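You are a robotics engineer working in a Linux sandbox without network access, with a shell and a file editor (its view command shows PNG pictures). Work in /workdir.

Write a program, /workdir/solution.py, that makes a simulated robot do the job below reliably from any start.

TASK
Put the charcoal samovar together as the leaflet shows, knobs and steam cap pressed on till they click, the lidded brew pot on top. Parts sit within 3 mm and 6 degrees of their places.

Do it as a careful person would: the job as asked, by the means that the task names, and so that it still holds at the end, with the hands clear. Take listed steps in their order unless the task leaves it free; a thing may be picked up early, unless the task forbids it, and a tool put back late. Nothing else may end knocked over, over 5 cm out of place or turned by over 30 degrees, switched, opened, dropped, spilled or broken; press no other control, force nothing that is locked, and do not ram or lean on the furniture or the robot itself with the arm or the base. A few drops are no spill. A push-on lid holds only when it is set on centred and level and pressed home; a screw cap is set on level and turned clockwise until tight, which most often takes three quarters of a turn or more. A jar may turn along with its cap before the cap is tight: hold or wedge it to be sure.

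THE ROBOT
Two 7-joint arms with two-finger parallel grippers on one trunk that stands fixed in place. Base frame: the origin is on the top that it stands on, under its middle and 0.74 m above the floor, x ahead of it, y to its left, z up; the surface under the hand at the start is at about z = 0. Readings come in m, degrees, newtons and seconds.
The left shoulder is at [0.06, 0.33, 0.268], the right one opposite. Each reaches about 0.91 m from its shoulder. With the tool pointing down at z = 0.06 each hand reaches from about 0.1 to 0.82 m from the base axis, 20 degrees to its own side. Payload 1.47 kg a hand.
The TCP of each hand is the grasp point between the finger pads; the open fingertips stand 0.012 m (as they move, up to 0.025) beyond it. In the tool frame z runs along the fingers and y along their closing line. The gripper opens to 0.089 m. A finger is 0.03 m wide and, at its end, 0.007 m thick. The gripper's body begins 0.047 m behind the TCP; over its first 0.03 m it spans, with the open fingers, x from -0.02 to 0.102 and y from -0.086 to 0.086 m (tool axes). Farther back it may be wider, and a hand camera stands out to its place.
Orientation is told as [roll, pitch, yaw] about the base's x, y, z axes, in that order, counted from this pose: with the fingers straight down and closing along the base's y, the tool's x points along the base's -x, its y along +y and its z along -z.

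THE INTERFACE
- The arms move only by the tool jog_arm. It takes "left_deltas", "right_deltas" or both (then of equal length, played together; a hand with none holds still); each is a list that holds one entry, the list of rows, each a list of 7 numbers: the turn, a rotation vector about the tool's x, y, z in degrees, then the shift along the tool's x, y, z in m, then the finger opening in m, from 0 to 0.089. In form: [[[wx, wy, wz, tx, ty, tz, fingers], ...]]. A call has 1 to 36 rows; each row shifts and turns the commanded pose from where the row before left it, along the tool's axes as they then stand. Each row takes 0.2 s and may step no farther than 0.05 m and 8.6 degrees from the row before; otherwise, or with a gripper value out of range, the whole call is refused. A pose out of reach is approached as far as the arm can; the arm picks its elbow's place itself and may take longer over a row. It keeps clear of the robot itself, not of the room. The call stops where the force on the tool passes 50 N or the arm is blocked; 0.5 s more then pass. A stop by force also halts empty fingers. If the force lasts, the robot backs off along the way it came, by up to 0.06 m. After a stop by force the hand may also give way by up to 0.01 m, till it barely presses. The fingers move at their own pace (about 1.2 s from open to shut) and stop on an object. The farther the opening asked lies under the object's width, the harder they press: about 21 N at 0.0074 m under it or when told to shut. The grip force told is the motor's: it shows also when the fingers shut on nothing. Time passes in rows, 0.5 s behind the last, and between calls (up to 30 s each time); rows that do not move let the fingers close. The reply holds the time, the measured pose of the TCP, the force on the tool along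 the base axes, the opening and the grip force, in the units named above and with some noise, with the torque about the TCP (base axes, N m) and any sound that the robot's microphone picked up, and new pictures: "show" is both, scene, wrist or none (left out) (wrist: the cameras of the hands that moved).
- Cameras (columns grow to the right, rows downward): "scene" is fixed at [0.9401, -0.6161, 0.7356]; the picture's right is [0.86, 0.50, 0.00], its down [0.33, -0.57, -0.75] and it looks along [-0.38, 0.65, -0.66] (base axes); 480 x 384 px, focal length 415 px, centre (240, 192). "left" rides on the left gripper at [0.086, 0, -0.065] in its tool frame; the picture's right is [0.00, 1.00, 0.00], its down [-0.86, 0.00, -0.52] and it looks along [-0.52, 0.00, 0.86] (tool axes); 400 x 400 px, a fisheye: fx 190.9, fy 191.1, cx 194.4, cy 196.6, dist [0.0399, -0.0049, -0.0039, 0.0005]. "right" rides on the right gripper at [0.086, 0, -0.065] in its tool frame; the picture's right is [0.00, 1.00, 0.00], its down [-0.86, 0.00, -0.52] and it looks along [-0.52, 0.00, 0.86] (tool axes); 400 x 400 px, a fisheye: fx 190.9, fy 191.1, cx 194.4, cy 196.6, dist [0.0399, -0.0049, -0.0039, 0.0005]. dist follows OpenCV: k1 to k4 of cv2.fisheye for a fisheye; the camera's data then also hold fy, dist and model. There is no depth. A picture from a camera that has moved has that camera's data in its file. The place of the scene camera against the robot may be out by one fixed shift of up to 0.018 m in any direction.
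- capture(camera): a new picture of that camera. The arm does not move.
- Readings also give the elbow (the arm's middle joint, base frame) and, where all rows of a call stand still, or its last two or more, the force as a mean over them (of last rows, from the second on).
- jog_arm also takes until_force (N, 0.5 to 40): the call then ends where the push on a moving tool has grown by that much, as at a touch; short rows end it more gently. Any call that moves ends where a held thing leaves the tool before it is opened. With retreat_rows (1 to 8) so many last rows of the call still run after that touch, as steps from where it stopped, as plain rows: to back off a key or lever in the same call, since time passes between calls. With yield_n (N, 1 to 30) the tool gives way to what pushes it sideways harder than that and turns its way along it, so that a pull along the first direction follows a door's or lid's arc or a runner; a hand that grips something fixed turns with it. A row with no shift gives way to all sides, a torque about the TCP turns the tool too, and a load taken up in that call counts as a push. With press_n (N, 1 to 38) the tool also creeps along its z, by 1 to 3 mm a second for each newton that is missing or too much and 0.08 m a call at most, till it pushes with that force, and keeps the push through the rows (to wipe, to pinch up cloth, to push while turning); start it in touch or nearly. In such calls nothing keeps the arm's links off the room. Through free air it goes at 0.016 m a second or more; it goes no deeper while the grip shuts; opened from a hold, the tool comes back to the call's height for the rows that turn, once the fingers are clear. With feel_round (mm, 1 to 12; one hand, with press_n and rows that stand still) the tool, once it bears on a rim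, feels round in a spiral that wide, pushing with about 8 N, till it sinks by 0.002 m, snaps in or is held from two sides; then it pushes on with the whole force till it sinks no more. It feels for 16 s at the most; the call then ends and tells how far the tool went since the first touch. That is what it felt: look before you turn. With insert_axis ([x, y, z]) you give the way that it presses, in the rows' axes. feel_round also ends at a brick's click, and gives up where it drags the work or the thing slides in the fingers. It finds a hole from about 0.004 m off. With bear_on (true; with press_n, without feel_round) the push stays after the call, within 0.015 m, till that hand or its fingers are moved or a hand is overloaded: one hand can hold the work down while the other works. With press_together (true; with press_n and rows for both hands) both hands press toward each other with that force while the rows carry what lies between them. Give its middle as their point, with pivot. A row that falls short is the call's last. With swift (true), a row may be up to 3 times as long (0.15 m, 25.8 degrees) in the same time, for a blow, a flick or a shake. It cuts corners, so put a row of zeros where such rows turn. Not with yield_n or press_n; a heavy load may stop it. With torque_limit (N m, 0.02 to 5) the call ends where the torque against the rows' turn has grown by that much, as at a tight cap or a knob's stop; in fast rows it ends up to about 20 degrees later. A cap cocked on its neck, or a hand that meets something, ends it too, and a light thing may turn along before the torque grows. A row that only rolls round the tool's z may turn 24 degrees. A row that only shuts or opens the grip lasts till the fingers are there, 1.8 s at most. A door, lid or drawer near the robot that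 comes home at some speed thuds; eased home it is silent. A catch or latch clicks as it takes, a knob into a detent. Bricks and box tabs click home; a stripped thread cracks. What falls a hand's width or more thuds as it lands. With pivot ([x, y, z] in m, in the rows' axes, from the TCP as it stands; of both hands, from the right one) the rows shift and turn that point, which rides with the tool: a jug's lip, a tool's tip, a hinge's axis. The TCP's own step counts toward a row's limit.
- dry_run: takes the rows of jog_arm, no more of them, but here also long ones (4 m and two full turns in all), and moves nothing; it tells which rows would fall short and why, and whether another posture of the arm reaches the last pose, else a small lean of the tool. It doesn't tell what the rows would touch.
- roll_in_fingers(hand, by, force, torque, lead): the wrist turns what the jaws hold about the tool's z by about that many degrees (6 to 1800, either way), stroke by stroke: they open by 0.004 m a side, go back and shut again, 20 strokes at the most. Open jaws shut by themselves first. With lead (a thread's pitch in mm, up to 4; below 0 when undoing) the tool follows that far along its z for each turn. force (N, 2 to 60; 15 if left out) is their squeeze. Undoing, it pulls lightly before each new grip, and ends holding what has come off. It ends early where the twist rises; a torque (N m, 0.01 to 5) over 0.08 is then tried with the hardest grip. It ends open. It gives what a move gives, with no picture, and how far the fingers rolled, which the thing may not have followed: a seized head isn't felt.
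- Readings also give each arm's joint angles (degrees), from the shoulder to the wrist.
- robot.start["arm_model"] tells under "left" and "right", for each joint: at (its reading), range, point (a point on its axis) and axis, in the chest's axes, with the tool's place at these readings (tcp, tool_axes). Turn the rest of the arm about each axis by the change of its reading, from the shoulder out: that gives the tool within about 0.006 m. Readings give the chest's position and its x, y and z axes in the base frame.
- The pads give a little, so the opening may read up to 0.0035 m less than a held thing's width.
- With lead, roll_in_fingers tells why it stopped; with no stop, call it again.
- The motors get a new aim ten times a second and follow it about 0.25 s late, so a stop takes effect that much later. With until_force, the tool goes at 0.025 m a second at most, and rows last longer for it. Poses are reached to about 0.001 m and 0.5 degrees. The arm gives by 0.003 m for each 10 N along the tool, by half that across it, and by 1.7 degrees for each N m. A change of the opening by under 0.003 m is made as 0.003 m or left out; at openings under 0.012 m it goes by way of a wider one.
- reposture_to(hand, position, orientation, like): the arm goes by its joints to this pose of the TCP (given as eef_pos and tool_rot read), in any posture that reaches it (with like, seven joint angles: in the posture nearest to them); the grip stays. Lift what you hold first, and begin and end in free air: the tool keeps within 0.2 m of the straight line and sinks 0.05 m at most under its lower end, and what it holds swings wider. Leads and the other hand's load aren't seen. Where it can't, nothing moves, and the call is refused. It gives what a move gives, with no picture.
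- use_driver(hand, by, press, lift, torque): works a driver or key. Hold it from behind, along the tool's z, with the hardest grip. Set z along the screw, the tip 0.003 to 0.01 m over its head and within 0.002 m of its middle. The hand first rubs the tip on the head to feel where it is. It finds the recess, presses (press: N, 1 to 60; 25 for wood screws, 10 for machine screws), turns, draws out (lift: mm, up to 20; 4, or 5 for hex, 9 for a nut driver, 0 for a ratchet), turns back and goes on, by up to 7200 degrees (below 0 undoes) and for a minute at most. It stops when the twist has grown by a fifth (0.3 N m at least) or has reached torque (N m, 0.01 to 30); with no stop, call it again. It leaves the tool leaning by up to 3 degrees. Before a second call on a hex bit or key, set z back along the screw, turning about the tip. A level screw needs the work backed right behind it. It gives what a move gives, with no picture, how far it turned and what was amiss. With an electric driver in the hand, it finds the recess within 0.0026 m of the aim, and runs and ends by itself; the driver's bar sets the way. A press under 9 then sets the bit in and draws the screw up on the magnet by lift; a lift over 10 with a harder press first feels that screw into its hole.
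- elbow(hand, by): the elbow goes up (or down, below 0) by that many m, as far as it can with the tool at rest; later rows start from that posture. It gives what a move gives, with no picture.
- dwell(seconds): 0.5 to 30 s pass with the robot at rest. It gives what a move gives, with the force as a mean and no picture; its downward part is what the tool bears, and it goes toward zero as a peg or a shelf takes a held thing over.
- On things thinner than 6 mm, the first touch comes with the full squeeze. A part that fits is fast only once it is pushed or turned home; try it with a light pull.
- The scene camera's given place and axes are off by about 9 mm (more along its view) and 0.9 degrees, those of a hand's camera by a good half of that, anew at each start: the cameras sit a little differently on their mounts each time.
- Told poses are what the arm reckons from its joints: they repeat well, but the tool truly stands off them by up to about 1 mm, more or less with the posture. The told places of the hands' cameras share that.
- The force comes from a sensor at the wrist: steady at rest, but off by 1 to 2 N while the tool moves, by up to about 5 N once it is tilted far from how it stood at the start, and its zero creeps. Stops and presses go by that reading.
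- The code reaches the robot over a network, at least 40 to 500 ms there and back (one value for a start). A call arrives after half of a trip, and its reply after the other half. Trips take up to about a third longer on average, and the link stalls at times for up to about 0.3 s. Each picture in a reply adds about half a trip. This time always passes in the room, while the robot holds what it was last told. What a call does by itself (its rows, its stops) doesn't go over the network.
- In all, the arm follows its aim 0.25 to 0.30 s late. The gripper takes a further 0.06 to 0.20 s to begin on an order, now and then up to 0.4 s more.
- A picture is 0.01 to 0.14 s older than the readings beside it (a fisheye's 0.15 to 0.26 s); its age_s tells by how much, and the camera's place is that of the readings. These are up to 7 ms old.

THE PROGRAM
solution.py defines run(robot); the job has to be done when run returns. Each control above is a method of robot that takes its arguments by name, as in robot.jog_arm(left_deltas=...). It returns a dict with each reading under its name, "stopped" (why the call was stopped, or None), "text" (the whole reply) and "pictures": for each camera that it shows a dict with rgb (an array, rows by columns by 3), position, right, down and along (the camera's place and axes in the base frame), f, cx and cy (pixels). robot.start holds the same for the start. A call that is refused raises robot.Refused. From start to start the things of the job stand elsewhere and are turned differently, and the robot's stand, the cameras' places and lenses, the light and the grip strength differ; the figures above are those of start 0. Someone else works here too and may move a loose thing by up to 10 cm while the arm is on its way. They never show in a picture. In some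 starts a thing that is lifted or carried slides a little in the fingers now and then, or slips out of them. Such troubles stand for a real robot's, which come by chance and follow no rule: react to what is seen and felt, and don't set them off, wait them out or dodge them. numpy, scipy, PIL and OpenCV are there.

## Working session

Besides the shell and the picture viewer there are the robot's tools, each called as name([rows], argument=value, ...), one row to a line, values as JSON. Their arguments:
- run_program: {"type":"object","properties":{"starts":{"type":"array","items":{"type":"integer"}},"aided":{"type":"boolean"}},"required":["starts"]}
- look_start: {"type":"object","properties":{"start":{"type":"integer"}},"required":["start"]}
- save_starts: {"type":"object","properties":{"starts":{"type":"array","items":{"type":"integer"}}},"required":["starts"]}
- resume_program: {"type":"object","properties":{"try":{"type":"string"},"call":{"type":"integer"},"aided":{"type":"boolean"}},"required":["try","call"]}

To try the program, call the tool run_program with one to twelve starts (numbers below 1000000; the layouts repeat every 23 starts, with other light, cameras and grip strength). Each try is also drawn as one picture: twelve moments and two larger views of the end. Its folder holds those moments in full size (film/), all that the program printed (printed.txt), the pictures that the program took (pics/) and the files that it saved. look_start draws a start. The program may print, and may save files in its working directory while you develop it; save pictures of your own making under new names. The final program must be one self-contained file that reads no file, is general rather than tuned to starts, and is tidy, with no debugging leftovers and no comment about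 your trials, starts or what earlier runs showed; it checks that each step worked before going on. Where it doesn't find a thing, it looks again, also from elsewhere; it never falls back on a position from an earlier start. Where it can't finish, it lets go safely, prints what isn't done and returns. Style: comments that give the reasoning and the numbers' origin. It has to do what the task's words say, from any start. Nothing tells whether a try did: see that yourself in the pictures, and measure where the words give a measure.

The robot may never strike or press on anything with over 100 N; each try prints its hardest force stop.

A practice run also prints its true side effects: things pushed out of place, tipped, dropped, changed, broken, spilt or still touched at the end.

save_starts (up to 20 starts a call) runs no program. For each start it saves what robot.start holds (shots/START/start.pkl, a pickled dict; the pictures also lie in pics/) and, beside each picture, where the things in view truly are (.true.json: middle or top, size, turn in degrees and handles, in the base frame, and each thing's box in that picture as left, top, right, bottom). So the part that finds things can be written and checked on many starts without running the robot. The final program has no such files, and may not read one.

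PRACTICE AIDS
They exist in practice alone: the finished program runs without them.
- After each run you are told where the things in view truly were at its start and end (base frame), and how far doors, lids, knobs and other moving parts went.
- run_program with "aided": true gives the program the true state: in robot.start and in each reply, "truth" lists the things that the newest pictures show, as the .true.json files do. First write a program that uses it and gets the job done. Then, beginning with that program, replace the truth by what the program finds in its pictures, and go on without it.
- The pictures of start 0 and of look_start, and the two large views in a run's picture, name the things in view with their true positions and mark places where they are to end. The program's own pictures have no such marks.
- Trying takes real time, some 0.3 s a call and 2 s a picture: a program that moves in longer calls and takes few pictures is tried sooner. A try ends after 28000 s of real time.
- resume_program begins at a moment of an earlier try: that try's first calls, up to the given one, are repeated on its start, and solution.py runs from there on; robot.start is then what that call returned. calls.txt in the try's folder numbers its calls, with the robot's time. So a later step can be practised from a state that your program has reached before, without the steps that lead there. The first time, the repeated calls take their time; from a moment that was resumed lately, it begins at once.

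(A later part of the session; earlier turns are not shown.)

```bash
cd /workdir; cat src/10_geometry.py src/20_hand.py src/30_things.py
```

```text
"""Puts the charcoal samovar together in the leaflet's order: grips and tap key, flue, ring lid, steam cap and knobs,
crown, brew pot and its lid.

Every thing has a solid model. The hand cameras find it by its colours and place it by its edges, after their mounts
have been corrected on the samovar. A planner picks the arm and the grasp; a part that is tipped over or badly placed
is first put down somewhere better. Each part is lined up by pictures, lowered till it touches, and then checked: by
sight, or by its click. Whatever goes amiss makes the program look again and repeat the step.

Lengths are in m and angles in degrees, unless a comment or the factor MM says otherwise.
"""

from collections import Counter, namedtuple
from contextlib import suppress
from copy import copy
from functools import cache, cached_property
from itertools import pairwise, product

import cv2
import numpy as np
from scipy import ndimage
from scipy.spatial import KDTree
from scipy.spatial.transform import Rotation

MM = 0.001
X, Y, Z = np.eye(3)


# ---------------------------------------------------------------- geometry

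def unit(v):
    return v / np.maximum(np.linalg.norm(v, axis=-1, keepdims=True), 1e-12)


def turn(vector):
    """Rotation matrix of a rotation vector in degrees."""
    return cv2.Rodrigues(np.radians(np.asarray(vector, float)))[0]


def turn_of(matrix):
    """Rotation vector, in degrees, of a rotation matrix."""
    return Rotation.from_matrix(matrix).as_rotvec(degrees=True)


def angle(a, b):
    return np.degrees(np.arccos(np.clip(unit(a) @ unit(b), -1, 1)))


def span(a, b):
    """The distance between points as seen from above."""
    return np.linalg.norm((a - b)[..., :2], axis=-1)


def heading(degrees):
    return turn(Z * degrees) @ X


def bearing(v):
    return np.degrees(np.arctan2(v[1], v[0]))


def swing(a, b):
    """The shortest rotation that takes direction a to direction b."""
    axis = np.cross(a, b)
    if np.linalg.norm(axis) < 1e-9:
        axis = np.cross(a, X if abs(a[0]) < 0.9 else Y)
    return turn(unit(axis) * angle(a, b))


class Pose:
    """A rigid placement: rotation R, then shift p."""

    def __init__(self, p=(0, 0, 0), R=np.eye(3)):
        self.p, self.R = np.array(p, float), np.array(R, float)

    def __matmul__(self, other):
        return Pose(self(other.p), self.R @ other.R)

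    def __call__(self, points):
        return np.asarray(points, float) @ self.R.T + self.p

    @property
    def inv(self):
        return Pose(-self.p @ self.R, self.R.T)

    @property
    def axis(self):
        return self.R[:, 2]

    def shifted(self, by):
        return Pose(self.p + by, self.R)

    def nudged(self, step, about=(0, 0, 0)):
        """Shifted by step[:3] and turned by step[3:], in the outer frame's axes, about a point of its own."""
        R = turn(step[3:]) @ self.R
        return Pose(self(about) + step[:3] - R @ about, R)


# ---------------------------------------------------------------- solid models

WOOD, BRASS, BLACK, BROWN, COPPER, WHITE, BLUE, TIN, FLOOR = range(9)


class Lathe:
    """A solid of revolution. The profile is (radius, height) in mm, counterclockwise round the material;
    a third entry changes the material from that corner on."""

    def __init__(self, material, profile, at=(0, 0, 0), axis=Z):
        self.frame = Pose(np.array(at) * MM, swing(Z, unit(np.array(axis, float))))
        self.corners = np.array([c[:2] for c in profile]) * MM
        self.materials = []
        for corner in profile[:-1]:
            material = corner[2] if len(corner) > 2 else material
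            self.materials.append(material)

    def moved(self, pose):
        lathe = copy(self)
        lathe.frame = pose @ self.frame
        return lathe


class Prism:
    """A convex quadrangle (x, z in mm) drawn out from y0 to y1, then turned by R."""

    def __init__(self, material, polygon, y0, y1, R=np.eye(3)):
        self.material = material
        self.ends = [np.array([(x, y, z) for x, z in polygon]) * MM @ R.T for y in (y0, y1)]
        along = unit(self.ends[1][0] - self.ends[0][0])
        sides = unit(np.cross(along, np.roll(self.ends[0], -1, 0) - self.ends[0]))
        sides *= np.sign(((self.ends[0] - self.ends[0].mean(0)) * sides).sum(1))[:, None]
        self.normals = np.vstack([sides, -along, along])
        self.offsets = (self.normals * np.vstack([self.ends[0], self.ends[0][0], self.ends[1][0]])).sum(1)
        near, far = self.ends
        self.faces = [(near[k - 1], near[k], far[k], far[k - 1]) for k in (1, 2, 3, 0)] + self.ends


def rod(material, radius, start, end):
    axis = np.subtract(end, start)
    length = np.linalg.norm(axis)
    return Lathe(material, [(0, 0), (radius, 0), (radius, length), (0, length)], start, axis)


def block(material, low, high):
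    return Prism(material, [(low[0], low[2]), (high[0], low[2]), (high[0], high[2]), (low[0], high[2])],
                 low[1], high[1])


def spread(length, spacing, least=1):
    """Evenly spaced fractions of a line, none at its ends."""
    n = max(least, int(length / spacing + 0.37))
    return (np.arange(n) + 0.5) / n


class Shape:
    """A union of lathes and prisms that can tell its edges from a viewpoint and be hit by rays."""

    def __init__(self, pieces, spacing=1.5):
        self.pieces, self.spacing = pieces, spacing * MM
        self.prisms = [p for p in pieces if isinstance(p, Prism)]
        cones, rims = [], []
        for lathe in pieces:
            if isinstance(lathe, Lathe):
                self._add_lathe(lathe, cones, rims)
        for prism in self.prisms:
            self._add_prism(prism, rims)
        self.origins = np.array([c[0].p for c in cones]).reshape(-1, 3)
        self.frames = np.array([c[0].R for c in cones]).reshape(-1, 3, 3)
        self.starts, self.ends, self.slopes = (np.array([c[k] for c in cones]).reshape(-1, 2) for k in (1, 2, 3))
        self.materials = np.array([c[4] for c in cones] + [p.material for p in self.prisms])
        self.rims = [np.concatenate(column) for column in zip(*rims)]
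        runs = [spread(np.linalg.norm(c[2] - c[1]), self.spacing) for c in cones]
        self.limb_cone = np.repeat(np.arange(len(cones)), [len(r) for r in runs]).astype(int)
        self.limb_run = np.concatenate(runs + [[]])

    def _add_lathe(self, lathe, cones, rims):
        steps = unit(np.diff(lathe.corners, axis=0))
        slopes = np.column_stack([steps[:, 1], -steps[:, 0]])
        for k, material in enumerate(lathe.materials):
            cones.append((lathe.frame, lathe.corners[k], lathe.corners[k + 1], slopes[k], material))
            r, z = lathe.corners[k]
            if r > 0:
                phi = 2 * np.pi * spread(2 * np.pi * r, self.spacing, 12)
                out = np.column_stack([np.cos(phi), np.sin(phi), 0 * phi]) @ lathe.frame.R.T
                axis = lathe.frame.axis
                sharp = slopes[k] @ slopes[k - 1] < 0.8 or material != lathe.materials[k - 1]
                rims.append((lathe.frame.p + r * out + z * axis, np.cross(axis, out),
                             *(s[0] * out + s[1] * axis for s in (slopes[k - 1], slopes[k])),
                             np.full(len(phi), sharp)))

    def _add_prism(self, prism, rims):
        n = len(prism.ends[0])
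        for k in range(n):
            lines = [(prism.ends[0][k], prism.ends[1][k], (k - 1) % n)]
            lines += [(prism.ends[e][k], prism.ends[e][(k + 1) % n], n + e) for e in (0, 1)]
            for a, b, other in lines:
                run = spread(np.linalg.norm(b - a), self.spacing)[:, None]
                ones = np.ones_like(run)
                rims.append((a + run * (b - a), ones * unit(b - a), ones * prism.normals[k],
                             ones * prism.normals[other], np.full(len(run), True)))

    def edges(self, eye):
        """Points, tangents and validity of all creases and contours, hidden ones included."""
        points, tangents, first, second, sharp = self.rims
        front = [((eye - points) * normal).sum(1) > 0 for normal in (first, second)]
        found = [(points, tangents, (front[0] != front[1]) | (sharp & front[0]))]
        # On a cone the contour lies at the two azimuths where the normal is square to the line of sight.
        local = np.einsum('sij,si->sj', self.frames, eye - self.origins)
        cosine = (((self.slopes * self.starts).sum(1) - self.slopes[:, 1] * local[:, 2])
                  / (self.slopes[:, 0] * np.hypot(local[:, 0], local[:, 1]) + 1e-12))
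        c = self.limb_cone
        step = (self.ends - self.starts)[c]
        place = self.starts[c] + self.limb_run[:, None] * step
        for side in (-1, 1):
            phi = np.arctan2(local[:, 1], local[:, 0]) + side * np.arccos(np.clip(cosine, -1, 1))
            out = (self.frames[:, :, 0] * np.cos(phi)[:, None] + self.frames[:, :, 1] * np.sin(phi)[:, None])[c]
            axis = self.frames[c, :, 2]
            found.append((self.origins[c] + place[:, :1] * out + place[:, 1:] * axis,
                          unit(step[:, :1] * out + step[:, 1:] * axis), np.abs(cosine[c]) < 1))
        return [np.concatenate(column) for column in zip(*found)]

    def cast(self, eye, rays):
        """Distance to the first hit of each ray from the eye (inf for a miss), and the material there."""
        hits = []
        if len(self.origins):
            axes, off = self.frames[:, :, 2], eye - self.origins
            z0, dz = (off * axes).sum(1), rays @ axes.T
            a, b, c = 1 - dz * dz, rays @ off.T - z0 * dz, (off * off).sum(1) - z0 * z0
            nr, nz = self.slopes.T
            rest = (self.slopes * self.starts).sum(1) - nz * z0
            qa, qb = nr * nr * a - (nz * dz) ** 2, nr * nr * b + rest * nz * dz
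            root = np.sqrt(np.maximum(qb * qb - qa * (nr * nr * c - rest * rest), 0))
            t = (-qb + np.array([-1, 1])[:, None, None] * root) / np.where(np.abs(qa) < 1e-14, 1e-14, qa)
            dr = np.sqrt(np.maximum((a * t + 2 * b) * t + c, 0)) - self.starts[:, 0]
            dh = z0 + t * dz - self.starts[:, 1]
            run = nr * dh - nz * dr
            good = (t > 0) & (np.abs(nr * dr + nz * dh) < 1e-6) & (run >= 0)
            good &= run <= np.linalg.norm(self.ends - self.starts, axis=1)
            hits.append(np.where(good, t, np.inf).min(0))
        for prism in self.prisms:
            speed = rays @ prism.normals.T + 1e-15
            t = (prism.offsets - prism.normals @ eye) / speed
            enter, leave = np.where(speed < 0, t, 0).max(1), np.where(speed > 0, t, np.inf).min(1)
            hits.append(np.where((enter < leave) & (enter > 0), enter, np.inf)[:, None])
        hits = np.hstack(hits)
        distance = hits.min(1)
        return distance, np.where(np.isfinite(distance), self.materials[hits.argmin(1)], -1)

    def skin(self, spacing):
        """Points about that far apart on all faces, with their normals, areas and materials."""
        patches = []
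        for origin, frame, start, end, slope, material in zip(self.origins, self.frames, self.starts, self.ends,
                                                              self.slopes, self.materials):
            length = np.linalg.norm(end - start)
            runs = spread(length, spacing)
            for k, (r, z) in enumerate(start + runs[:, None] * (end - start)):
                phi = 2 * np.pi * (spread(2 * np.pi * r, spacing, 4) + 0.382 * (k + len(patches)))
                out = np.column_stack([np.cos(phi), np.sin(phi), 0 * phi]) @ frame.T
                patches.append((origin + r * out + z * frame[:, 2], slope[0] * out + slope[1] * frame[:, 2],
                                2 * np.pi * r * length / len(runs), material))
        for prism in self.prisms:
            for (a, b, c, d), normal in zip(prism.faces, prism.normals):
                u = spread(np.linalg.norm(b - a), spacing)[:, None, None]
                v = spread(np.linalg.norm(d - a), spacing)[None, :, None]
                points = ((1 - v) * (a + u * (b - a)) + v * (d + u * (c - d))).reshape(-1, 3)
                patches.append((points, np.tile(normal, (len(points), 1)),
                                np.linalg.norm(np.cross(c - a, d - b)) / 2, prism.material))
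        counts = np.array([len(patch[0]) for patch in patches])
        points, normals, areas, materials = zip(*patches)
        return np.vstack(points), np.vstack(normals), np.repeat(areas / counts, counts), np.repeat(materials, counts)
# ---------------------------------------------------------------- the hand

WIDE = 0.089
LENS = Pose([0.086, 0, -0.065], turn(Y * -31.2) @ turn(Z * 90))  # the hand camera in the tool frame, as told


def tip_of(width):
    """How far the fingertips stand beyond the TCP; measured by touching the table at these openings."""
    return np.interp(width / MM, [0, 20, 30, 50, 70, 89], [24.2, 25, 24.8, 22.9, 18.8, 12.3]) * MM


def bar(start, end, half_thickness, half_depth, across):
    """A box (centre, axes, half sizes) that runs from start to end and is half_depth deep along across."""
    start, end = np.array(start, float), np.array(end, float)
    along = unit(end - start)
    return ((start + end) / 2, np.column_stack([along, across, np.cross(along, across)]),
            (np.linalg.norm(end - start) / 2, half_depth, half_thickness))


class Hand:
    """The gripper, its camera and the wrist as boxes in the tool frame.
    The sizes (mm) were read off pictures that one hand took of the other. A load adds the box round it."""

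    def __init__(self, width, load=None):
        gap, tip, swung = width / MM / 2, tip_of(width) / MM, (width / MM - 20) / 69
        knuckle = (55 + 24 * swung, -43 - 25 * swung)
        boxes = [bar((0, s * (gap + 3.7), tip), (0, s * (gap + 3.7), tip - 42), 3.7, 15.3, X) for s in (-1, 1)]
        for s in (-1, 1):
            root = (0, s * (gap + 10), tip - 44)
            boxes += [bar((0, s * (gap + 10), tip - 8), (0, s * (gap + 10), tip - 48), 5, 9, X),
                      bar(root, (0, s * (knuckle[0] + 4), knuckle[1] - 2), 9, 8, X),
                      bar((0, s * knuckle[0], knuckle[1] + 6), (0, s * 45, -88), 9, 7, X),
                      bar(root, (0, s * 19, -70), 8, 14, X)]
        boxes += [bar((2, 0, -46), (2, 0, -90), 52, 27, X), bar((0, 0, -90), (0, 0, -155), 49, 36, X),
                  bar((-45, 0, -79), (-45, 0, -121), 17, 14, X), bar((85, 0, -67), (101, 0, -95), 16, 16, Y),
                  bar((34, 0, -123), (88, 0, -87), 7, 8, Y), bar((0, 8, -155), (0, 8, -180), 47, 39, X),
                  bar((0, 0, -180), (0, 0, -290), 42, 42, X)]
        if load:
            low, high = load.kind.low, load.kind.high
            boxes.append((load.pose((low + high) / 2) / MM, load.pose.R, (high - low) / 2 / MM))
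        self.centres, self.axes, self.halves = (np.array(column, float) for column in zip(*boxes))
        self.centres *= MM
        self.halves *= MM
        self.stacked = self.axes.transpose(1, 0, 2).reshape(3, -1)
        self.offsets = np.einsum('bi,bij->bj', self.centres, self.axes)
        arms = np.array(list(product((-1, 1), repeat=3))) * self.halves[:, None]
        self.corners = (self.centres[:, None] + np.einsum('bij,bkj->bki', self.axes, arms)).reshape(-1, 3)
        self.low, self.high = self.corners.min(0), self.corners.max(0)

    def distance(self, points):
        """From each point to the nearest box."""
        local = self.stacked.T @ points.T - self.offsets.reshape(-1, 1)
        outside = np.maximum(np.abs(local) - self.halves.reshape(-1, 1), 0) ** 2
        return np.sqrt((outside[::3] + outside[1::3] + outside[2::3]).min(0))

    def cast(self, eye, rays, grow=0.0007):
        """Distance along each ray to the hand; the camera's own housing is left out for an eye at the lens."""
        start = (eye @ self.stacked).reshape(-1, 3) - self.offsets
        slow = 1 / ((rays @ self.stacked).reshape(-1, *self.halves.shape) + 1e-15)
        middle, half = -start * slow, (self.halves + grow) * np.abs(slow)
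        enter, leave = (middle - half).max(2), (middle + half).min(2)
        return np.where((enter < leave) & (enter > 0.025), enter, np.inf).min(1)


hand_at = cache(Hand)
# ---------------------------------------------------------------- the things of the job
# All sizes are in mm and were fitted to the edges in close pictures. A part's origin is the middle of its
# underside, with z up as it is to sit and x and y as the samovar's.

def sphere_points(n):
    z = 2 * (np.arange(n) + 0.5) / n - 1
    phi = np.arange(n) * np.pi * (3 - np.sqrt(5))
    return np.column_stack([np.sqrt(1 - z * z) * np.cos(phi), np.sqrt(1 - z * z) * np.sin(phi), z])


SIGHTS = sphere_points(200)


class Kind:
    """What all things of one kind share. period: the turn about z after which it looks the same, 0 if round.
    reversible: it looks the same end over end. cloud: surface points to keep the hand off."""

    def __init__(self, name, pieces, spacing, period=0, reversible=False):
        self.name, self.period, self.reversible = name, period, reversible
        self.shape = Shape(pieces, spacing)
        self.cloud = np.vstack([self.shape.skin(2.5 * spacing * MM)[0], self.shape.rims[0][::2]])
        self.low, self.high = self.cloud.min(0), self.cloud.max(0)
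        self.middle = Z * (self.low[2] + self.high[2]) / 2
        self.radius = np.linalg.norm(self.cloud - self.middle, axis=1).max()

    @cached_property
    def dots(self):
        """A few hundred surface points, their materials, and the area each shows to each of the SIGHTS."""
        points, normals, areas, materials = self.shape.skin(np.sqrt(self.shape.skin(self.radius)[2].sum() / 300))
        shown = []
        for sight in SIGHTS:
            eye = self.middle + sight
            reach = np.linalg.norm(points - eye, axis=1)
            first = self.shape.cast(eye, (points - eye) / reach[:, None])[0]
            shown.append(np.maximum(normals @ sight, 0) * areas * (first > reach - 0.0003))
        shown = np.array(shown, np.float32)
        used = shown.max(0) > 0
        return points[used], materials[used], shown[:, used]


class Thing:
    """A thing of some kind where it is believed to be."""

    def __init__(self, kind, pose):
        self.kind, self.pose = kind, pose

    @property
    def middle(self):
        return self.pose(self.kind.middle)

    @property
    def cloud(self):
        return self.pose(self.kind.cloud)

    @property
    def tipped(self):
        return (abs(self.pose.axis[2]) if self.kind.reversible else self.pose.axis[2]) < 0.7

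    @property
    def aloft(self):
        return self.cloud[:, 2].min() > 0.05

    def cast(self, eye, rays):
        """Distance to the first hit of each ray (inf for a miss), and the material there."""
        distance, material = np.full(len(rays), np.inf), np.full(len(rays), -1)
        off = self.middle - eye
        near = np.flatnonzero(off @ off - np.maximum(rays @ off, 0) ** 2 < (self.kind.radius + MM) ** 2)
        for batch in np.array_split(near, len(near) // 4000 + 1) if len(near) else ():
            distance[batch], material[batch] = self.kind.shape.cast(self.pose.inv(eye), rays[batch] @ self.pose.R)
        return distance, material


def samovar_body():
    return [Lathe(BRASS, [(0, 18), (32, 18), (22, 32), (22, 52), (39.3, 62.6), (57.9, 87.3), (58.5, 109.5),
                          (57.2, 127.3), (50.5, 143), (52, 147), (52, 150), (46.6, 150, TIN), (52, 120), (49, 90),
                          (42, 66.4), (19.5, 66.4), (19.5, 81), (18.9, 81), (16.4, 73), (16.4, 66.4), (0, 66.4)])]


def samovar_fittings():
    """The square plate on its four feet, the tap at -y and the two forks with their notched seats."""
    pieces = [block(BRASS, (-47.4, -47.4, 13), (47.4, 47.4, 18.5)),
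              Lathe(BRASS, [(0, 67), (9.75, 67), (9.75, 90), (6.5, 90), (5.7, 87.5, BLACK), (5.7, 70), (0, 70)],
                    (0, -88, 0)),
              rod(BRASS, 3.2, (0, -40, 73.5), (0, -81, 73.5)), rod(BRASS, 3.7, (0, -95, 80.4), (0, -109.7, 70.6)),
              rod(BRASS, 3.7, (0, -109.7, 70.6), (0, -110.6, 57))]
    pieces += [Lathe(BRASS, [(0, 0), (5.5, 0), (8, 4), (8, 9.5), (6.5, 13), (0, 13)], (x, y, 0))
               for x, y in product((-40, 40), repeat=2)]
    for R in (np.eye(3), turn(Z * 180)):
        for y in (-23.5, 23.5):
            pieces.append(rod(BRASS, 2.6, R @ (50, y, 120), R @ (95.2, y, 120)))
            pieces += [Prism(BRASS, [(inner, 120), (outer, 120), (outer, 135), (inner, 130)], y - 2, y + 2, R)
                       for inner, outer in ((84.5, 80.1), (91.5, 95.9))]
    return pieces


def tube(material, inner, outer, low, high, at=(0, 0, 0), axis=Z):
    return Lathe(material, [(inner, low), (outer, low), (outer, high), (inner, high), (inner, low)], at, axis)


BODY = Kind('samovar body', samovar_body(), 2)
FITTINGS = Kind('foot, tap and forks', samovar_fittings(), 2)
SAMOVAR = Kind('samovar', samovar_body() + samovar_fittings(), 2, period=360)
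GRIP = Kind('wooden grip', [
    Lathe(BRASS, [(0, -27.5), (3, -27.5), (3, -20, BROWN), (6, -20), (9, -15), (9, 15), (6, 20), (3, 20, BRASS),
                  (3, 27.5), (0, 27.5)])], 1.2, reversible=True)
KEY = Kind('tap key', [
    Lathe(BRASS, [(0, 0), (2.8, 0), (4.5, 2), (4.5, 17.5), (9, 17.5), (9, 20), (3.6, 22), (0, 22)]),
    *[tube(BRASS, 3.3, 6.9, -2.9, 2.9, (x, 0, 38.2 + z), Y) for x, z in ((9, 0), (-9, 0), (0, 8.2), (0, -8.2))]],
    1, period=180)
FLUE = Kind('flue', [
    Lathe(COPPER, [(12.8, 0), (14.8, 0), (16, 2), (16, 118), (14.8, 120), (12.8, 120, BLACK), (12.8, 0)])],
    2, reversible=True)
PINS = Kind('pins and vent', [*[rod(BRASS, 1.5, (x, 0, 14.5), (x, 0, 21)) for x in (40, -40)],
                              rod(BRASS, 3.4, (0, 40, 14.5), (0, 40, 21.2))], 0.8)
LID = Kind('ring lid', [
    Lathe(BRASS, [(19, 0), (43, 0), (46, 7), (53, 7), (54, 8.5), (54, 10), (42.4, 14), (21.6, 17.6), (21.6, 32),
                  (16.5, 32), (16.5, 3.4), (19, 0)]), *PINS.shape.pieces], 1.5, period=360)
CAP = Kind('steam cap', [
    Lathe(BRASS, [(5, 0), (8.2, 0), (8.4, 14), (7.1, 16), (3, 17.7), (0, 17.7), (0, 10, BLACK), (5, 10), (5, 0)])], 0.8)
KNOB = Kind('lid knob', [
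    Lathe(BLACK, [(3, 0), (7.8, 0), (8.4, 9), (9.4, 14.3), (9.2, 18.2), (7.9, 19.7), (3, 21), (0, 21), (0, 10), (3, 10),
                  (3, 0)])], 0.8)
CROWN = Kind('crown', [
    Lathe(BRASS, [(18.5, 0), (21.9, 0), (21.9, 5.6), (29, 23.3), (29, 34), (24.4, 34), (22.6, 30), (22.6, 24),
                  (16.5, 24), (16.5, 3), (18.5, 0)])], 1.5)
POT = Kind('brew pot', [
    Lathe(WHITE, [(0, 0), (21.2, 0), (22.5, 11.3), (26.6, 19.9), (28.9, 25.2, BLUE), (28.9, 33, WHITE), (28.6, 39.8),
                  (21.1, 52), (15.6, 52, BLACK), (15.6, 46), (24, 30), (15, 8), (0, 8)]),
    rod(WHITE, 5, (-24, 0, 20.4), (-39.6, 0, 31)), rod(WHITE, 3.3, (-39.6, 0, 31), (-47.9, 0, 50.2)),
    *[rod(WHITE, 2.9, (a[0], 0, a[1]), (b[0], 0, b[1]))
      for a, b in pairwise([(23, 44.6), (42.8, 45.2), (46.6, 32.8), (42.7, 25.9), (26, 21)])]], 1.5, period=360)
POT_LID = Kind('pot lid', [
    Lathe(WHITE, [(0, 0), (13, 0), (15, 2), (15, 7), (20, 7), (20, 9), (12, 12), (5.5, 13.5, BLUE), (6.8, 16),
                  (6.8, 24.5), (4, 26), (0, 26)])], 1.2)

BOARD_HALF, BOARD_TOP = (120, 145), 10
BOARD = Kind('board', [block(WOOD, (-BOARD_HALF[0], -BOARD_HALF[1], 0), (*BOARD_HALF, BOARD_TOP))], 3, period=180)
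BOARD.cloud = BOARD.shape.rims[0]  # its top counts as ground
KEY_HOLDER = np.array([70, 90, 0])
FIXTURES = Kind('holders and rails', [
    tube(WOOD, 16.3, 21.3, 10, 22, (-70, 90, 0)), tube(WOOD, 4.8, 10, 10, 29, KEY_HOLDER),
    *[block(WOOD, (x - 2.6, -110, 10), (x + 2.6, -80.5, 15)) for x in (-62.5, -37.5, 37.5, 62.5)]], 2)
LEAFLET = Kind('leaflet', [
    block(WHITE, (-210, -96.5, 0), (210, 96.5, 1)),
    Prism(WHITE, [(-96.5, 0), (-93, 0), (34, 263), (31, 265)], -210, 210, turn(Z * 90))], 5, period=360)
```

```bash
cd /workdir; sed -n 1,224p src/45_find.py; cat src/50_arm.py
```

```text
# ---------------------------------------------------------------- finding the things

def level(shift, twist):
    """The leeway of a thing that stands upright at a known height."""
    return np.array([shift, shift, 0, 0, 0, twist], float)


def loose(shift, twist):
    return np.array([shift] * 3 + [twist] * 3, float)


def find_standing(kind, evidence, low, high, step, yaws):
    """The best place for a thing that stands on the table, from a grid of places and the yaws."""
    spots = at_height(lattice(low, high, step).reshape(-1, 2), kind.middle[2])
    middles = np.repeat(spots, len(yaws), 0)
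    turns = np.tile([turn(Z * yaw) for yaw in yaws], (len(spots), 1, 1))
    return climb(kind, middles, turns, evidence, level(0.6 * step, 6 * (len(yaws) > 1)), keep=1)[0]


def spun(thing, yaw):
    """The thing turned about its own axis."""
    return Thing(thing.kind, thing.pose @ Pose(R=turn(Z * yaw)))


def find_samovar(kind, views, others, near, calibrate=False):
    """The samovar, as far as it is built, within a good 10 cm of a place. With calibrate, the mounts of the cameras
    are corrected on it. The round body comes first, since the thin forks can't be matched till all else is right."""
    evidence = [Evidence(view, others) for view in views]
    body = find_standing(BODY if calibrate else kind, evidence, near[:2] - 0.12, near[:2] + 0.13, 0.02, [0])
    body = fit(Thing(BODY, body.pose), views, others, level(0.02, 0), (16, 12, 10, 8, 6, 5, 4, 3), calibrate=calibrate)
    evidence = [Evidence(view, others, body.middle, kind.radius) for view in views]
    samovar = max((spun(Thing(kind, body.pose), yaw) for yaw in range(0, 360, 2)), key=lambda s: match(s, evidence))
    off_axis = Kind('', [p for p in kind.shape.pieces if isinstance(p, Prism) or span(p.frame.p, 0) > 0.005], 2)

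    def borne_out(option):
        share, length = support(Thing(off_axis, option.pose), views, others + [option])
        return (share - 0.3) * length

    # Colour finds the square foot. Which of its sides have the forks, the tap and the key, only edges tell for sure.
    samovar = max((fit(spun(samovar, yaw), views, others, level(0.002, 3), (5, 3, 2)) for yaw in range(0, 360, 90)),
                  key=borne_out)
    return fit(samovar, views, others, level(0.005, 3), (5, 4, 3, 2, 2, 1.5, 1.5), calibrate=calibrate)


def find_leaflet(views, others, known):
    """It stands between the arms and faces away from the robot. One that is known stays, unless it fits worse."""
    evidence = [Evidence(view, others) for view in views]
    leaflet = find_standing(LEAFLET, evidence, (0.12, -0.2), (0.36, 0.2), 0.04, range(60, 121, 15))
    # Its printed frame makes rival edges, so the fit is begun from several places.
    fits = [fit(Thing(LEAFLET, leaflet.pose.nudged(np.array([x, y, 0, 0, 0, yaw]))), views, others, level(0.03, 8),
                (12, 8, 5, 3, 2)) for x, y, yaw in ((0, 0, 0), (0.01, 0.02, 4), (0.01, -0.02, -4))]
    return max(filter(None, fits + [known]), key=lambda thing: support(thing, views, others)[0])


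def find_boards(evidence, others):
    """Wood on wood shows by its edges alone, where a board is some 20 % lighter than the table. The wood in the
    pictures is laid flat, and on either side of the robot the rectangle with the clearest such sides is a board."""
    cell, views, boards = 0.002, [e.view for e in evidence], []
    for side in (-1, 1):
        corner = np.array([0.52 - 0.32, side * 0.27 - 0.32])
        points = at_height(lattice(corner, corner + 0.639, cell), BOARD_TOP * MM)
        slopes, count = 0, 0
        for e in evidence:
            odds, seen = e.read(e.pose.inv(points), WOOD)
            wood = ndimage.binary_erosion(seen & (odds > -0.3), iterations=2)
            flat = tones(sample(e.view.image, e.view.project(points)))[..., 0]
            slopes, count = slopes + np.stack(np.gradient(flat, axis=(1, 0))) * wood, count + wood
        slopes = np.clip(slopes / (count + 0.5), -0.06, 0.06)
        size, best = slopes.shape[1:], (-1, None)
        half = np.round(np.array(BOARD_HALF) * MM / cell).astype(int)
        for yaw in np.arange(0, 180, 1.5):
            warp = cv2.getRotationMatrix2D((size[1] / 2, size[0] / 2), yaw, 1)
            score = 0
            for k, normal in enumerate(turn(Z * yaw).T[:2]):
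                across = cv2.warpAffine(np.float32(normal[0] * slopes[0] + normal[1] * slopes[1]), warp, size)
                edge = (1, 2 * half[1]) if k == 0 else (2 * half[0], 1)
                rise = cv2.blur(across, edge, borderType=cv2.BORDER_CONSTANT)
                score = score + sum(np.roll(np.maximum(s * rise, 0) ** 0.5, s * half[k], 1 - k) for s in (1, -1))
            score[:half[1]] = score[-half[1]:] = score[:, :half[0]] = score[:, -half[0]:] = 0
            row, column = np.unravel_index(score.argmax(), size)
            spot = corner + cell * cv2.invertAffineTransform(warp) @ (column, row, 1)
            best = max(best, (score.max(), Pose([*spot, 0], turn(Z * yaw))), key=lambda b: b[0])
        boards.append(fit(Thing(BOARD, best[1]), views, others, level(0.003, 1), (3, 2)))
    return boards


def find_fixtures(boards, views, others):
    """The holders and rails are on one of the boards, one way round or the other."""
    guesses = [spun(Thing(FIXTURES, board.pose), yaw) for board in boards for yaw in (0, 180)]
    return max(guesses, key=lambda guess: support(guess, views, others)[0])


def rest_turns(kind):
    """Ways in which a part may be turned to start a search from: upright, upside down and lying."""
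    tips = [np.eye(3)] + [turn(X * 180)] * (not kind.reversible)
    turns = [tip @ turn(Z * yaw) for tip in tips for yaw in range(0, kind.period or 1, 20)]
    return np.array(turns + [turn(Z * yaw) @ turn(X * 90) @ turn(Z * roll)
                             for yaw in range(0, 180 if kind.reversible else 360, 20)
                             for roll in range(0, kind.period or 1, 45)])


def search(kind, spot, evidence, shift, ground):
    """The ways in which a part may lie near the spot, by colour, the best first."""
    turns = rest_turns(kind)
    spots = spot + shift * np.array([(0, 0, 0), X, Y, -X, -Y])
    return climb(kind, np.repeat(spots, len(turns), 0), np.tile(turns, (len(spots), 1, 1)), evidence,
                 loose(shift, 14), ground)


def sightings(kind, evidence, scene, count):
    """The places where most pictures agree on the part's colour: at the heights where its middle can be on the
    table, and, as it may have fallen there, anywhere in or on the samovar."""
    cell, found = 0.004, []
    material = np.bincount(kind.dots[1], kind.dots[2].sum(0)).argmax()
    standing = kind.high[2] - kind.middle[2]
    table, axis = at_height(lattice(*FIELD, cell), 0), scene.samovar.pose.p[:2]
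    layers = [table + Z * (scene.ground(table)[..., None] + height)
              for height in {round(min(kind.high[1], standing), 2), round(standing, 2)}]
    layers += [at_height(lattice(axis - 0.12, axis + 0.12, cell), z) for z in np.arange(0.1, scene.top + 0.04, 0.012)]
    for points in layers:
        odds, seen = np.sum([e.read(e.pose.inv(points).astype(np.float32), material) for e in evidence], 0)
        # A patch of the part's own size counts, a wider field of its colour does not.
        votes, size = np.maximum(odds + 0.5 * seen, 0) / (seen + 3), min(kind.high[1], 0.025) / cell
        votes = ndimage.gaussian_filter(votes, 0.5 * size) - ndimage.gaussian_filter(votes, 2.5 * size)
        peaks = (votes == ndimage.maximum_filter(votes, 7)) & (votes > 0.05) & (points[..., 0] < FAR_EDGE + 0.008)
        found += zip(votes[peaks], points[peaks])
    best = []
    for vote, point in sorted(found, key=lambda f: -f[0]):
        if len(best) < count and all(np.linalg.norm((point - other) * (1, 1, 0.3)) > 0.015 for _, other in best):
            best.append((vote, point))
    return best


def pin_down(part, views, others):
    """Colour places a part to a few mm, but a large one that lies on the samovar, brass on brass, only to 1 cm."""
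    if part.aloft and part.kind.radius > 0.025:
        part = fit(part, views, others, loose(0.006, 10), (8, 6, 5))
    return fit(part, views, others, loose(0.003, 10), (5, 4, 3, 2, 1.5))


def merit(thing, evidence, others):
    """How well the pictures bear the thing out, by its edges and its colours: over 0.4 if it is there.
    In the dark body, or brass on brass, it is enough that the colours do not speak against it."""
    colours = match(thing, evidence)[1] / 0.3 + 0.7 * thing.aloft
    return support(thing, [e.view for e in evidence], others)[0] * np.clip(colours, 0, 1)


def find_part(kind, evidence, scene, ruled_out=(), least=0.4):
    """The part at the best of its sightings, or None. A true find is worth about 1, a false one up to 0.7."""
    best, most, others = None, least, scene.things()
    for vote, spot in sightings(kind, evidence, scene, 6 + len(ruled_out)):
        if any(np.linalg.norm(spot - other) < 0.015 for other in ruled_out):
            continue
        near = [e for e in evidence if e.view.shows(e.view.project(spot))]
        part = search(kind, spot, near, 0.002 + 0.2 * kind.radius, scene.ground if spot[2] < 0.09 else None)[0]
        # The key's empty holder has the size of the cap and nearly its colour.
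        mimic = kind is CAP and span(part.middle, scene.fixtures.pose(KEY_HOLDER * MM)) < 0.012
        if match(part, near)[1] > 0.1 and part.middle[0] < FAR_EDGE + 0.008 and not mimic:
            part = pin_down(part, [e.view for e in near], others)
            if (value := merit(part, near, others) + 0.5 * vote) > most:
                best, most = part, value
        if most > 0.95:
            break
    return best


def turned_about_middle(thing, R):
    return Thing(thing.kind, thing.pose.nudged(np.r_[0, 0, 0, turn_of(R)], thing.kind.middle))


def difference(thing, pose):
    """How far (m) and by how many degrees the thing is off a pose, its symmetries allowed for."""
    kind, R = thing.kind, pose.R.T @ thing.pose.R
    tilt = angle(R[:, 2], Z)
    if kind.period:
        tilt = min(np.linalg.norm(turn_of(R @ turn(Z * yaw))) for yaw in range(0, 360, kind.period))
    return np.linalg.norm(thing.middle - pose(kind.middle)), min(tilt, 180 - tilt) if kind.reversible else tilt


def with_pins_found(lid, views, others):
    """The lid turned so that its pins and vent, brass on brass and too small for colour, lie on edges."""
    yaws = np.arange(0, 360, 2)
    shares = [support(spun(Thing(PINS, lid.pose), yaw), views, others + [lid])[0] for yaw in yaws]
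    return spun(lid, yaws[np.argmax(shares)])


def let_down(part, ground):
    """A part that is nearly on the ground rests on it."""
    gap = (part.cloud[:, 2] - ground(part.cloud)).min()
    return Thing(part.kind, part.pose.shifted(-Z * gap * (abs(gap) < 0.0025)))


def examine(guess, views, others, ground):
    """How a part lies that is thought to be near the guess, from close views; and the merit of that."""
    kind = guess.kind
    evidence = [Evidence(view, others, guess.middle, 1.5 * kind.radius + 0.015) for view in views]
    finds = search(kind, guess.middle, evidence, 0.002 + 0.2 * kind.radius, None if guess.aloft else ground)
    # Colour hardly tells one end from the other, and of the chunky knobs and cap not even where the axis is.
    options = finds + [turned_about_middle(found, turn(found.pose.R[:, 1] * 180)) for found in finds]
    if kind in (KNOB, CAP):
        options += [turned_about_middle(finds[0], R @ finds[0].pose.R.T) for R in rest_turns(kind)]
    guesses = []
    for option in options:
        if all(difference(option, other.pose)[1] > 25 for other in guesses):
            guesses.append(option)
    if kind is POT:
        guesses.append(spun(guesses[0], 180))

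    def worth(thing):
        return support(thing, views, others)[0] + 0.5 * match(thing, evidence)[1]

    part = max((pin_down(start, views, others) for start in guesses + [guess]), key=worth)
    if kind is LID:
        part = fit(with_pins_found(part, views, others), views, others, loose(0.001, 2), (2, 1.5))
    # One that is nearly on end stands exactly so, unless that fits clearly worse.
    end = Z * np.sign(part.pose.axis[2])
    upright = turned_about_middle(part, swing(part.pose.axis, end)) if angle(part.pose.axis, end) < 10 else part
    part, upright = (fit(let_down(option, ground), views, others, level(0.002, 3), (2, 1.5))
                     for option in (part, upright))
    part = upright if worth(upright) > worth(part) - 0.04 else part
    # A round part is counted as turned so that its y axis is level, which gives it a level closing line.
    return part if kind.period else spun(part, bearing(part.pose.R[2])), merit(part, evidence, others)


# ---------------------------------------------------------------- the arms

DOWN = np.diag([-1.0, 1.0, -1.0])  # the tool's axes at roll = pitch = yaw = 0
REACH = 0.72  # the links from the shoulder to the wrist, laid end to end


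class Trouble(Exception):
    """A step did not go as it should."""


class Surprise(Trouble):
    """The things do not lie as they are believed to."""


class NoWay(Trouble):
    """An arm cannot get to a pose without passing too close to something."""


class Chain:
    """Kinematics of one arm, from the joint axes that the robot tells."""

    def __init__(self, model, chest):
        self.at = np.array(model['at'])
        self.points = chest(model['point'])
        self.axes = unit(np.array(model['axis'])) @ chest.R.T
        u, _, vt = np.linalg.svd(np.array(model['tool_axes']).T)
        self.tool = chest @ Pose(model['tcp'], u @ vt)
        self.shoulder = self.points[0]
        self.side = np.sign(self.shoulder[1])

    def forward(self, joints):
        """The tool's pose, and a point and the direction of each joint axis."""
        R, p, points, axes = np.eye(3), np.zeros(3), [], []
        for point, axis, change in zip(self.points, self.axes, joints - self.at):
            points.append(R @ point + p)
            axes.append(R @ axis)
            R = R @ turn(axis * change)
            p = points[-1] - R @ point
        return Pose(p, R) @ self.tool, np.array(points), np.array(axes)

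    def wrist(self, pose):
        """The way from the shoulder to the wrist for the tool at that pose."""
        return pose.p - 0.247 * pose.axis - self.shoulder

    def solve(self, pose):
        """Joint angles for the pose with the elbow straight up (third joint at 0), or None."""
        if np.linalg.norm(wrist := self.wrist(pose)) > REACH:
            return None
        yaw = bearing((swing(pose.axis, -Z) @ pose.R @ DOWN)[:, 0])
        joints = np.array([-self.side * bearing(wrist), 20, 0, 100, 0, 60,
                           self.side * ((yaw - bearing(wrist)) % 360 - 180)])
        used = [0, 1, 3, 4, 5, 6]
        for _ in range(12):
            tool, points, axes = self.forward(joints)
            error = np.concatenate([pose.p - tool.p, 0.3 * cv2.Rodrigues(pose.R @ tool.R.T)[0].ravel()])
            if np.linalg.norm(error) < 0.0005:
                joints[6] = (joints[6] + 180) % 360 - 180
                return joints
            slope = np.hstack([np.cross(axes, tool.p - points), 0.3 * axes])[used]
            step = np.degrees(np.linalg.solve(slope @ slope.T + 2e-5 * np.eye(6), slope @ error))
            joints[used] += step * min(1, 25 / np.abs(step).max())
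        return None


class Link:
    """The robot, its newest readings, and whether it has heard a click."""

    def __init__(self, robot):
        self.robot, self.reading, self.clicked = robot, robot.start, False

    def call(self, tool, **arguments):
        """Tells why the call was stopped, or None."""
        try:
            self.reading = getattr(self.robot, tool)(**arguments)
        except self.robot.Refused as refusal:
            raise Trouble(f'{tool} was refused: {refusal}') from refusal
        self.clicked |= any(sound in str(self.reading.get('heard')) for sound in ('snap', 'click'))
        return self.reading['stopped']


class Arm:
    """One hand, its camera and the moves that it can make. load is the held part, in the tool frame."""

    def __init__(self, link, name):
        self.link, self.name, self.camera = link, name, Camera()
        start = link.reading
        self.chain = Chain(start['arm_model'][name], Pose(start['chest position'], np.array(start['chest axes']).T))
        self.opening, self.load, self.load_width, self.taken_at = WIDE, None, 0, None
        # The hand waits leaning outward: out of the way, yet with the arm straight ahead, its shoulder off the leaflet.
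        self.berth = Pose([0.32, self.chain.side * 0.48, 0.37], turn(X * 35 * self.chain.side) @ turn(Z * 180) @ DOWN)

    def read(self, key):
        return np.array(self.link.reading[f'{self.name}_{key}'])

    @property
    def pose(self):
        R = Rotation.from_euler('xyz', self.read('tool_rot'), degrees=True).as_matrix()
        return Pose(self.read('eef_pos'), R @ DOWN)

    @property
    def width(self):
        return float(self.read('grip_width'))

    @property
    def gripping(self):
        """The pads give by up to 3.5 mm; fingers that have closed farther have lost the part."""
        return self.width > self.load_width - 0.0035

    @property
    def parked(self):
        return np.linalg.norm(self.pose.p - self.berth.p) < 0.02

    @property
    def held(self):
        """The load in the base frame."""
        return Thing(self.load.kind, self.pose @ self.load.pose)

    @property
    def grasp(self):
        return Grasp(self.load.pose.inv, round(self.load_width, 4), 0)

    def look(self):
        picture = self.link.robot.capture(camera=self.name)['pictures'][self.name]
        return View(picture, self.camera, self.pose, self.width)

    def jog(self, steps, **options):
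        """Play rows of turn and shift with the present opening; tells why they were stopped, or None."""
        rows = [[*map(float, step), float(self.opening)] for step in steps]
        return self.link.call('jog_arm', **{f'{self.name}_deltas': [rows]}, **options)

    def set_opening(self, opening):
        """A row that only moves the fingers lasts till they are there."""
        if opening != self.opening:
            self.opening = opening
            self.jog([np.zeros(6)])

    def check(self, stopped, goal):
        """A move must end at its goal with the load in the hand; one that is out of reach ends without a word."""
        if self.load and not self.gripping:
            raise Trouble(f'the {self.load.kind.name} slipped out of the fingers')
        if stopped:
            raise Surprise(f'the {self.name} arm was stopped: {stopped}')
        if goal and np.linalg.norm(self.pose.p - goal.p) > 0.005:
            raise Trouble(f'the {self.name} arm fell short')

    def move(self, goal, step=0.03, touch=None):
        """Go straight to the goal, a step (m) a row. With touch, stop at that force (N), and tell if it came."""
        start = self.pose
        twist, shift = turn_of(start.R.T @ goal.R), goal.p - start.p
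        n = int(max(np.linalg.norm(shift) / step, np.linalg.norm(twist) / 5)) + 1
        steps = [np.r_[twist / n, shift / n @ start.R @ turn(twist * k / n)] for k in range(n)] + [np.zeros(6)]
        for first in range(0, n, 35):
            stopped = self.jog(steps[first:first + 35 + (first + 35 >= n)], **{'until_force': touch} if touch else {})
            touched = bool(touch and stopped and 'as was asked' in stopped)
            self.check(not touched and stopped, not touched and first + 35 >= n and goal)
            if touched:
                return True
        return False

    def off(self, goal):
        """How far the tool is from the goal, in mm or degrees, whichever is more."""
        return max(np.linalg.norm(self.pose.p - goal.p) / MM, np.linalg.norm(turn_of(self.pose.R.T @ goal.R)))

    def creep(self, goal, step, force):
        """Go a way that should be free, and back off if it is not."""
        start = self.pose
        if self.off(goal) > 1.5 and self.move(goal, step, force):
            self.move(self.pose.shifted(0.01 * unit(start.p - goal.p)))
            raise Surprise(f'the {self.name} hand met something on its way')

    def settle(self, goal, within):
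        """A move ends up to 1.7 mm off; a second and third bring the tool within half a millimetre."""
        for _ in range(3):
            if self.off(goal) > within:
                self.move(goal, 0.01)

    def press_down(self, force):
        """From a touch, push straight down till something clicks or that force is reached, and ease off again.
        The arm gives by 0.3 to 0.6 mm a newton, and outward as well as up, which would tip the samovar: so it is
        led inward as it goes, and each step makes up for the drift and the sideways force of the last."""
        spot, zero = self.pose.p, self.read('ft_force')
        inward, gone, rest = unit(at_height(self.chain.shoulder - spot, 0)), np.zeros(3), [np.zeros(6)]
        for _ in range(20):
            push = self.read('ft_force') - zero
            if self.link.clicked or push[2] > force or spot[2] - self.pose.p[2] > 0.008:
                break
            step = np.clip((force - push[2]) * 0.3 * MM, 1.5 * MM, 4 * MM) * (0.3 * inward - Z)
            step += at_height(0.7 * (spot - self.pose.p) + 0.12 * MM * push, 0)
            gone += step
            if self.jog([np.r_[0, 0, 0, step @ self.pose.R]] + rest):
                return  # a stop has eased off already
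        self.jog([np.r_[0, 0, 0, -gone @ self.pose.R / 4]] * 4 + rest)

    def let_go(self, opening):
        """Open, and draw back along the fingers."""
        self.load = None
        self.set_opening(opening)
        self.move(self.pose.shifted(-HOVER * self.pose.axis), 0.008)

    def swing_to(self, goal, joints, splits=2):
        """Go by the joints. Unlike a jog, which lets the elbow wander sideways, this keeps it up.
        A swing that is refused for its wide arc is made in halves."""
        orientation = Rotation.from_matrix(goal.R @ DOWN).as_euler('xyz', degrees=True)
        try:
            stopped = self.link.call('reposture_to', hand=self.name, position=goal.p.tolist(),
                                     orientation=orientation.tolist(), like=joints.tolist())
        except Trouble:
            if not splits:
                raise
            halfway = (self.read('joint angles') + joints) / 2
            self.swing_to(self.chain.forward(halfway)[0], halfway, splits - 1)
            return self.swing_to(goal, joints, splits - 1)
        self.check(stopped, goal)
```

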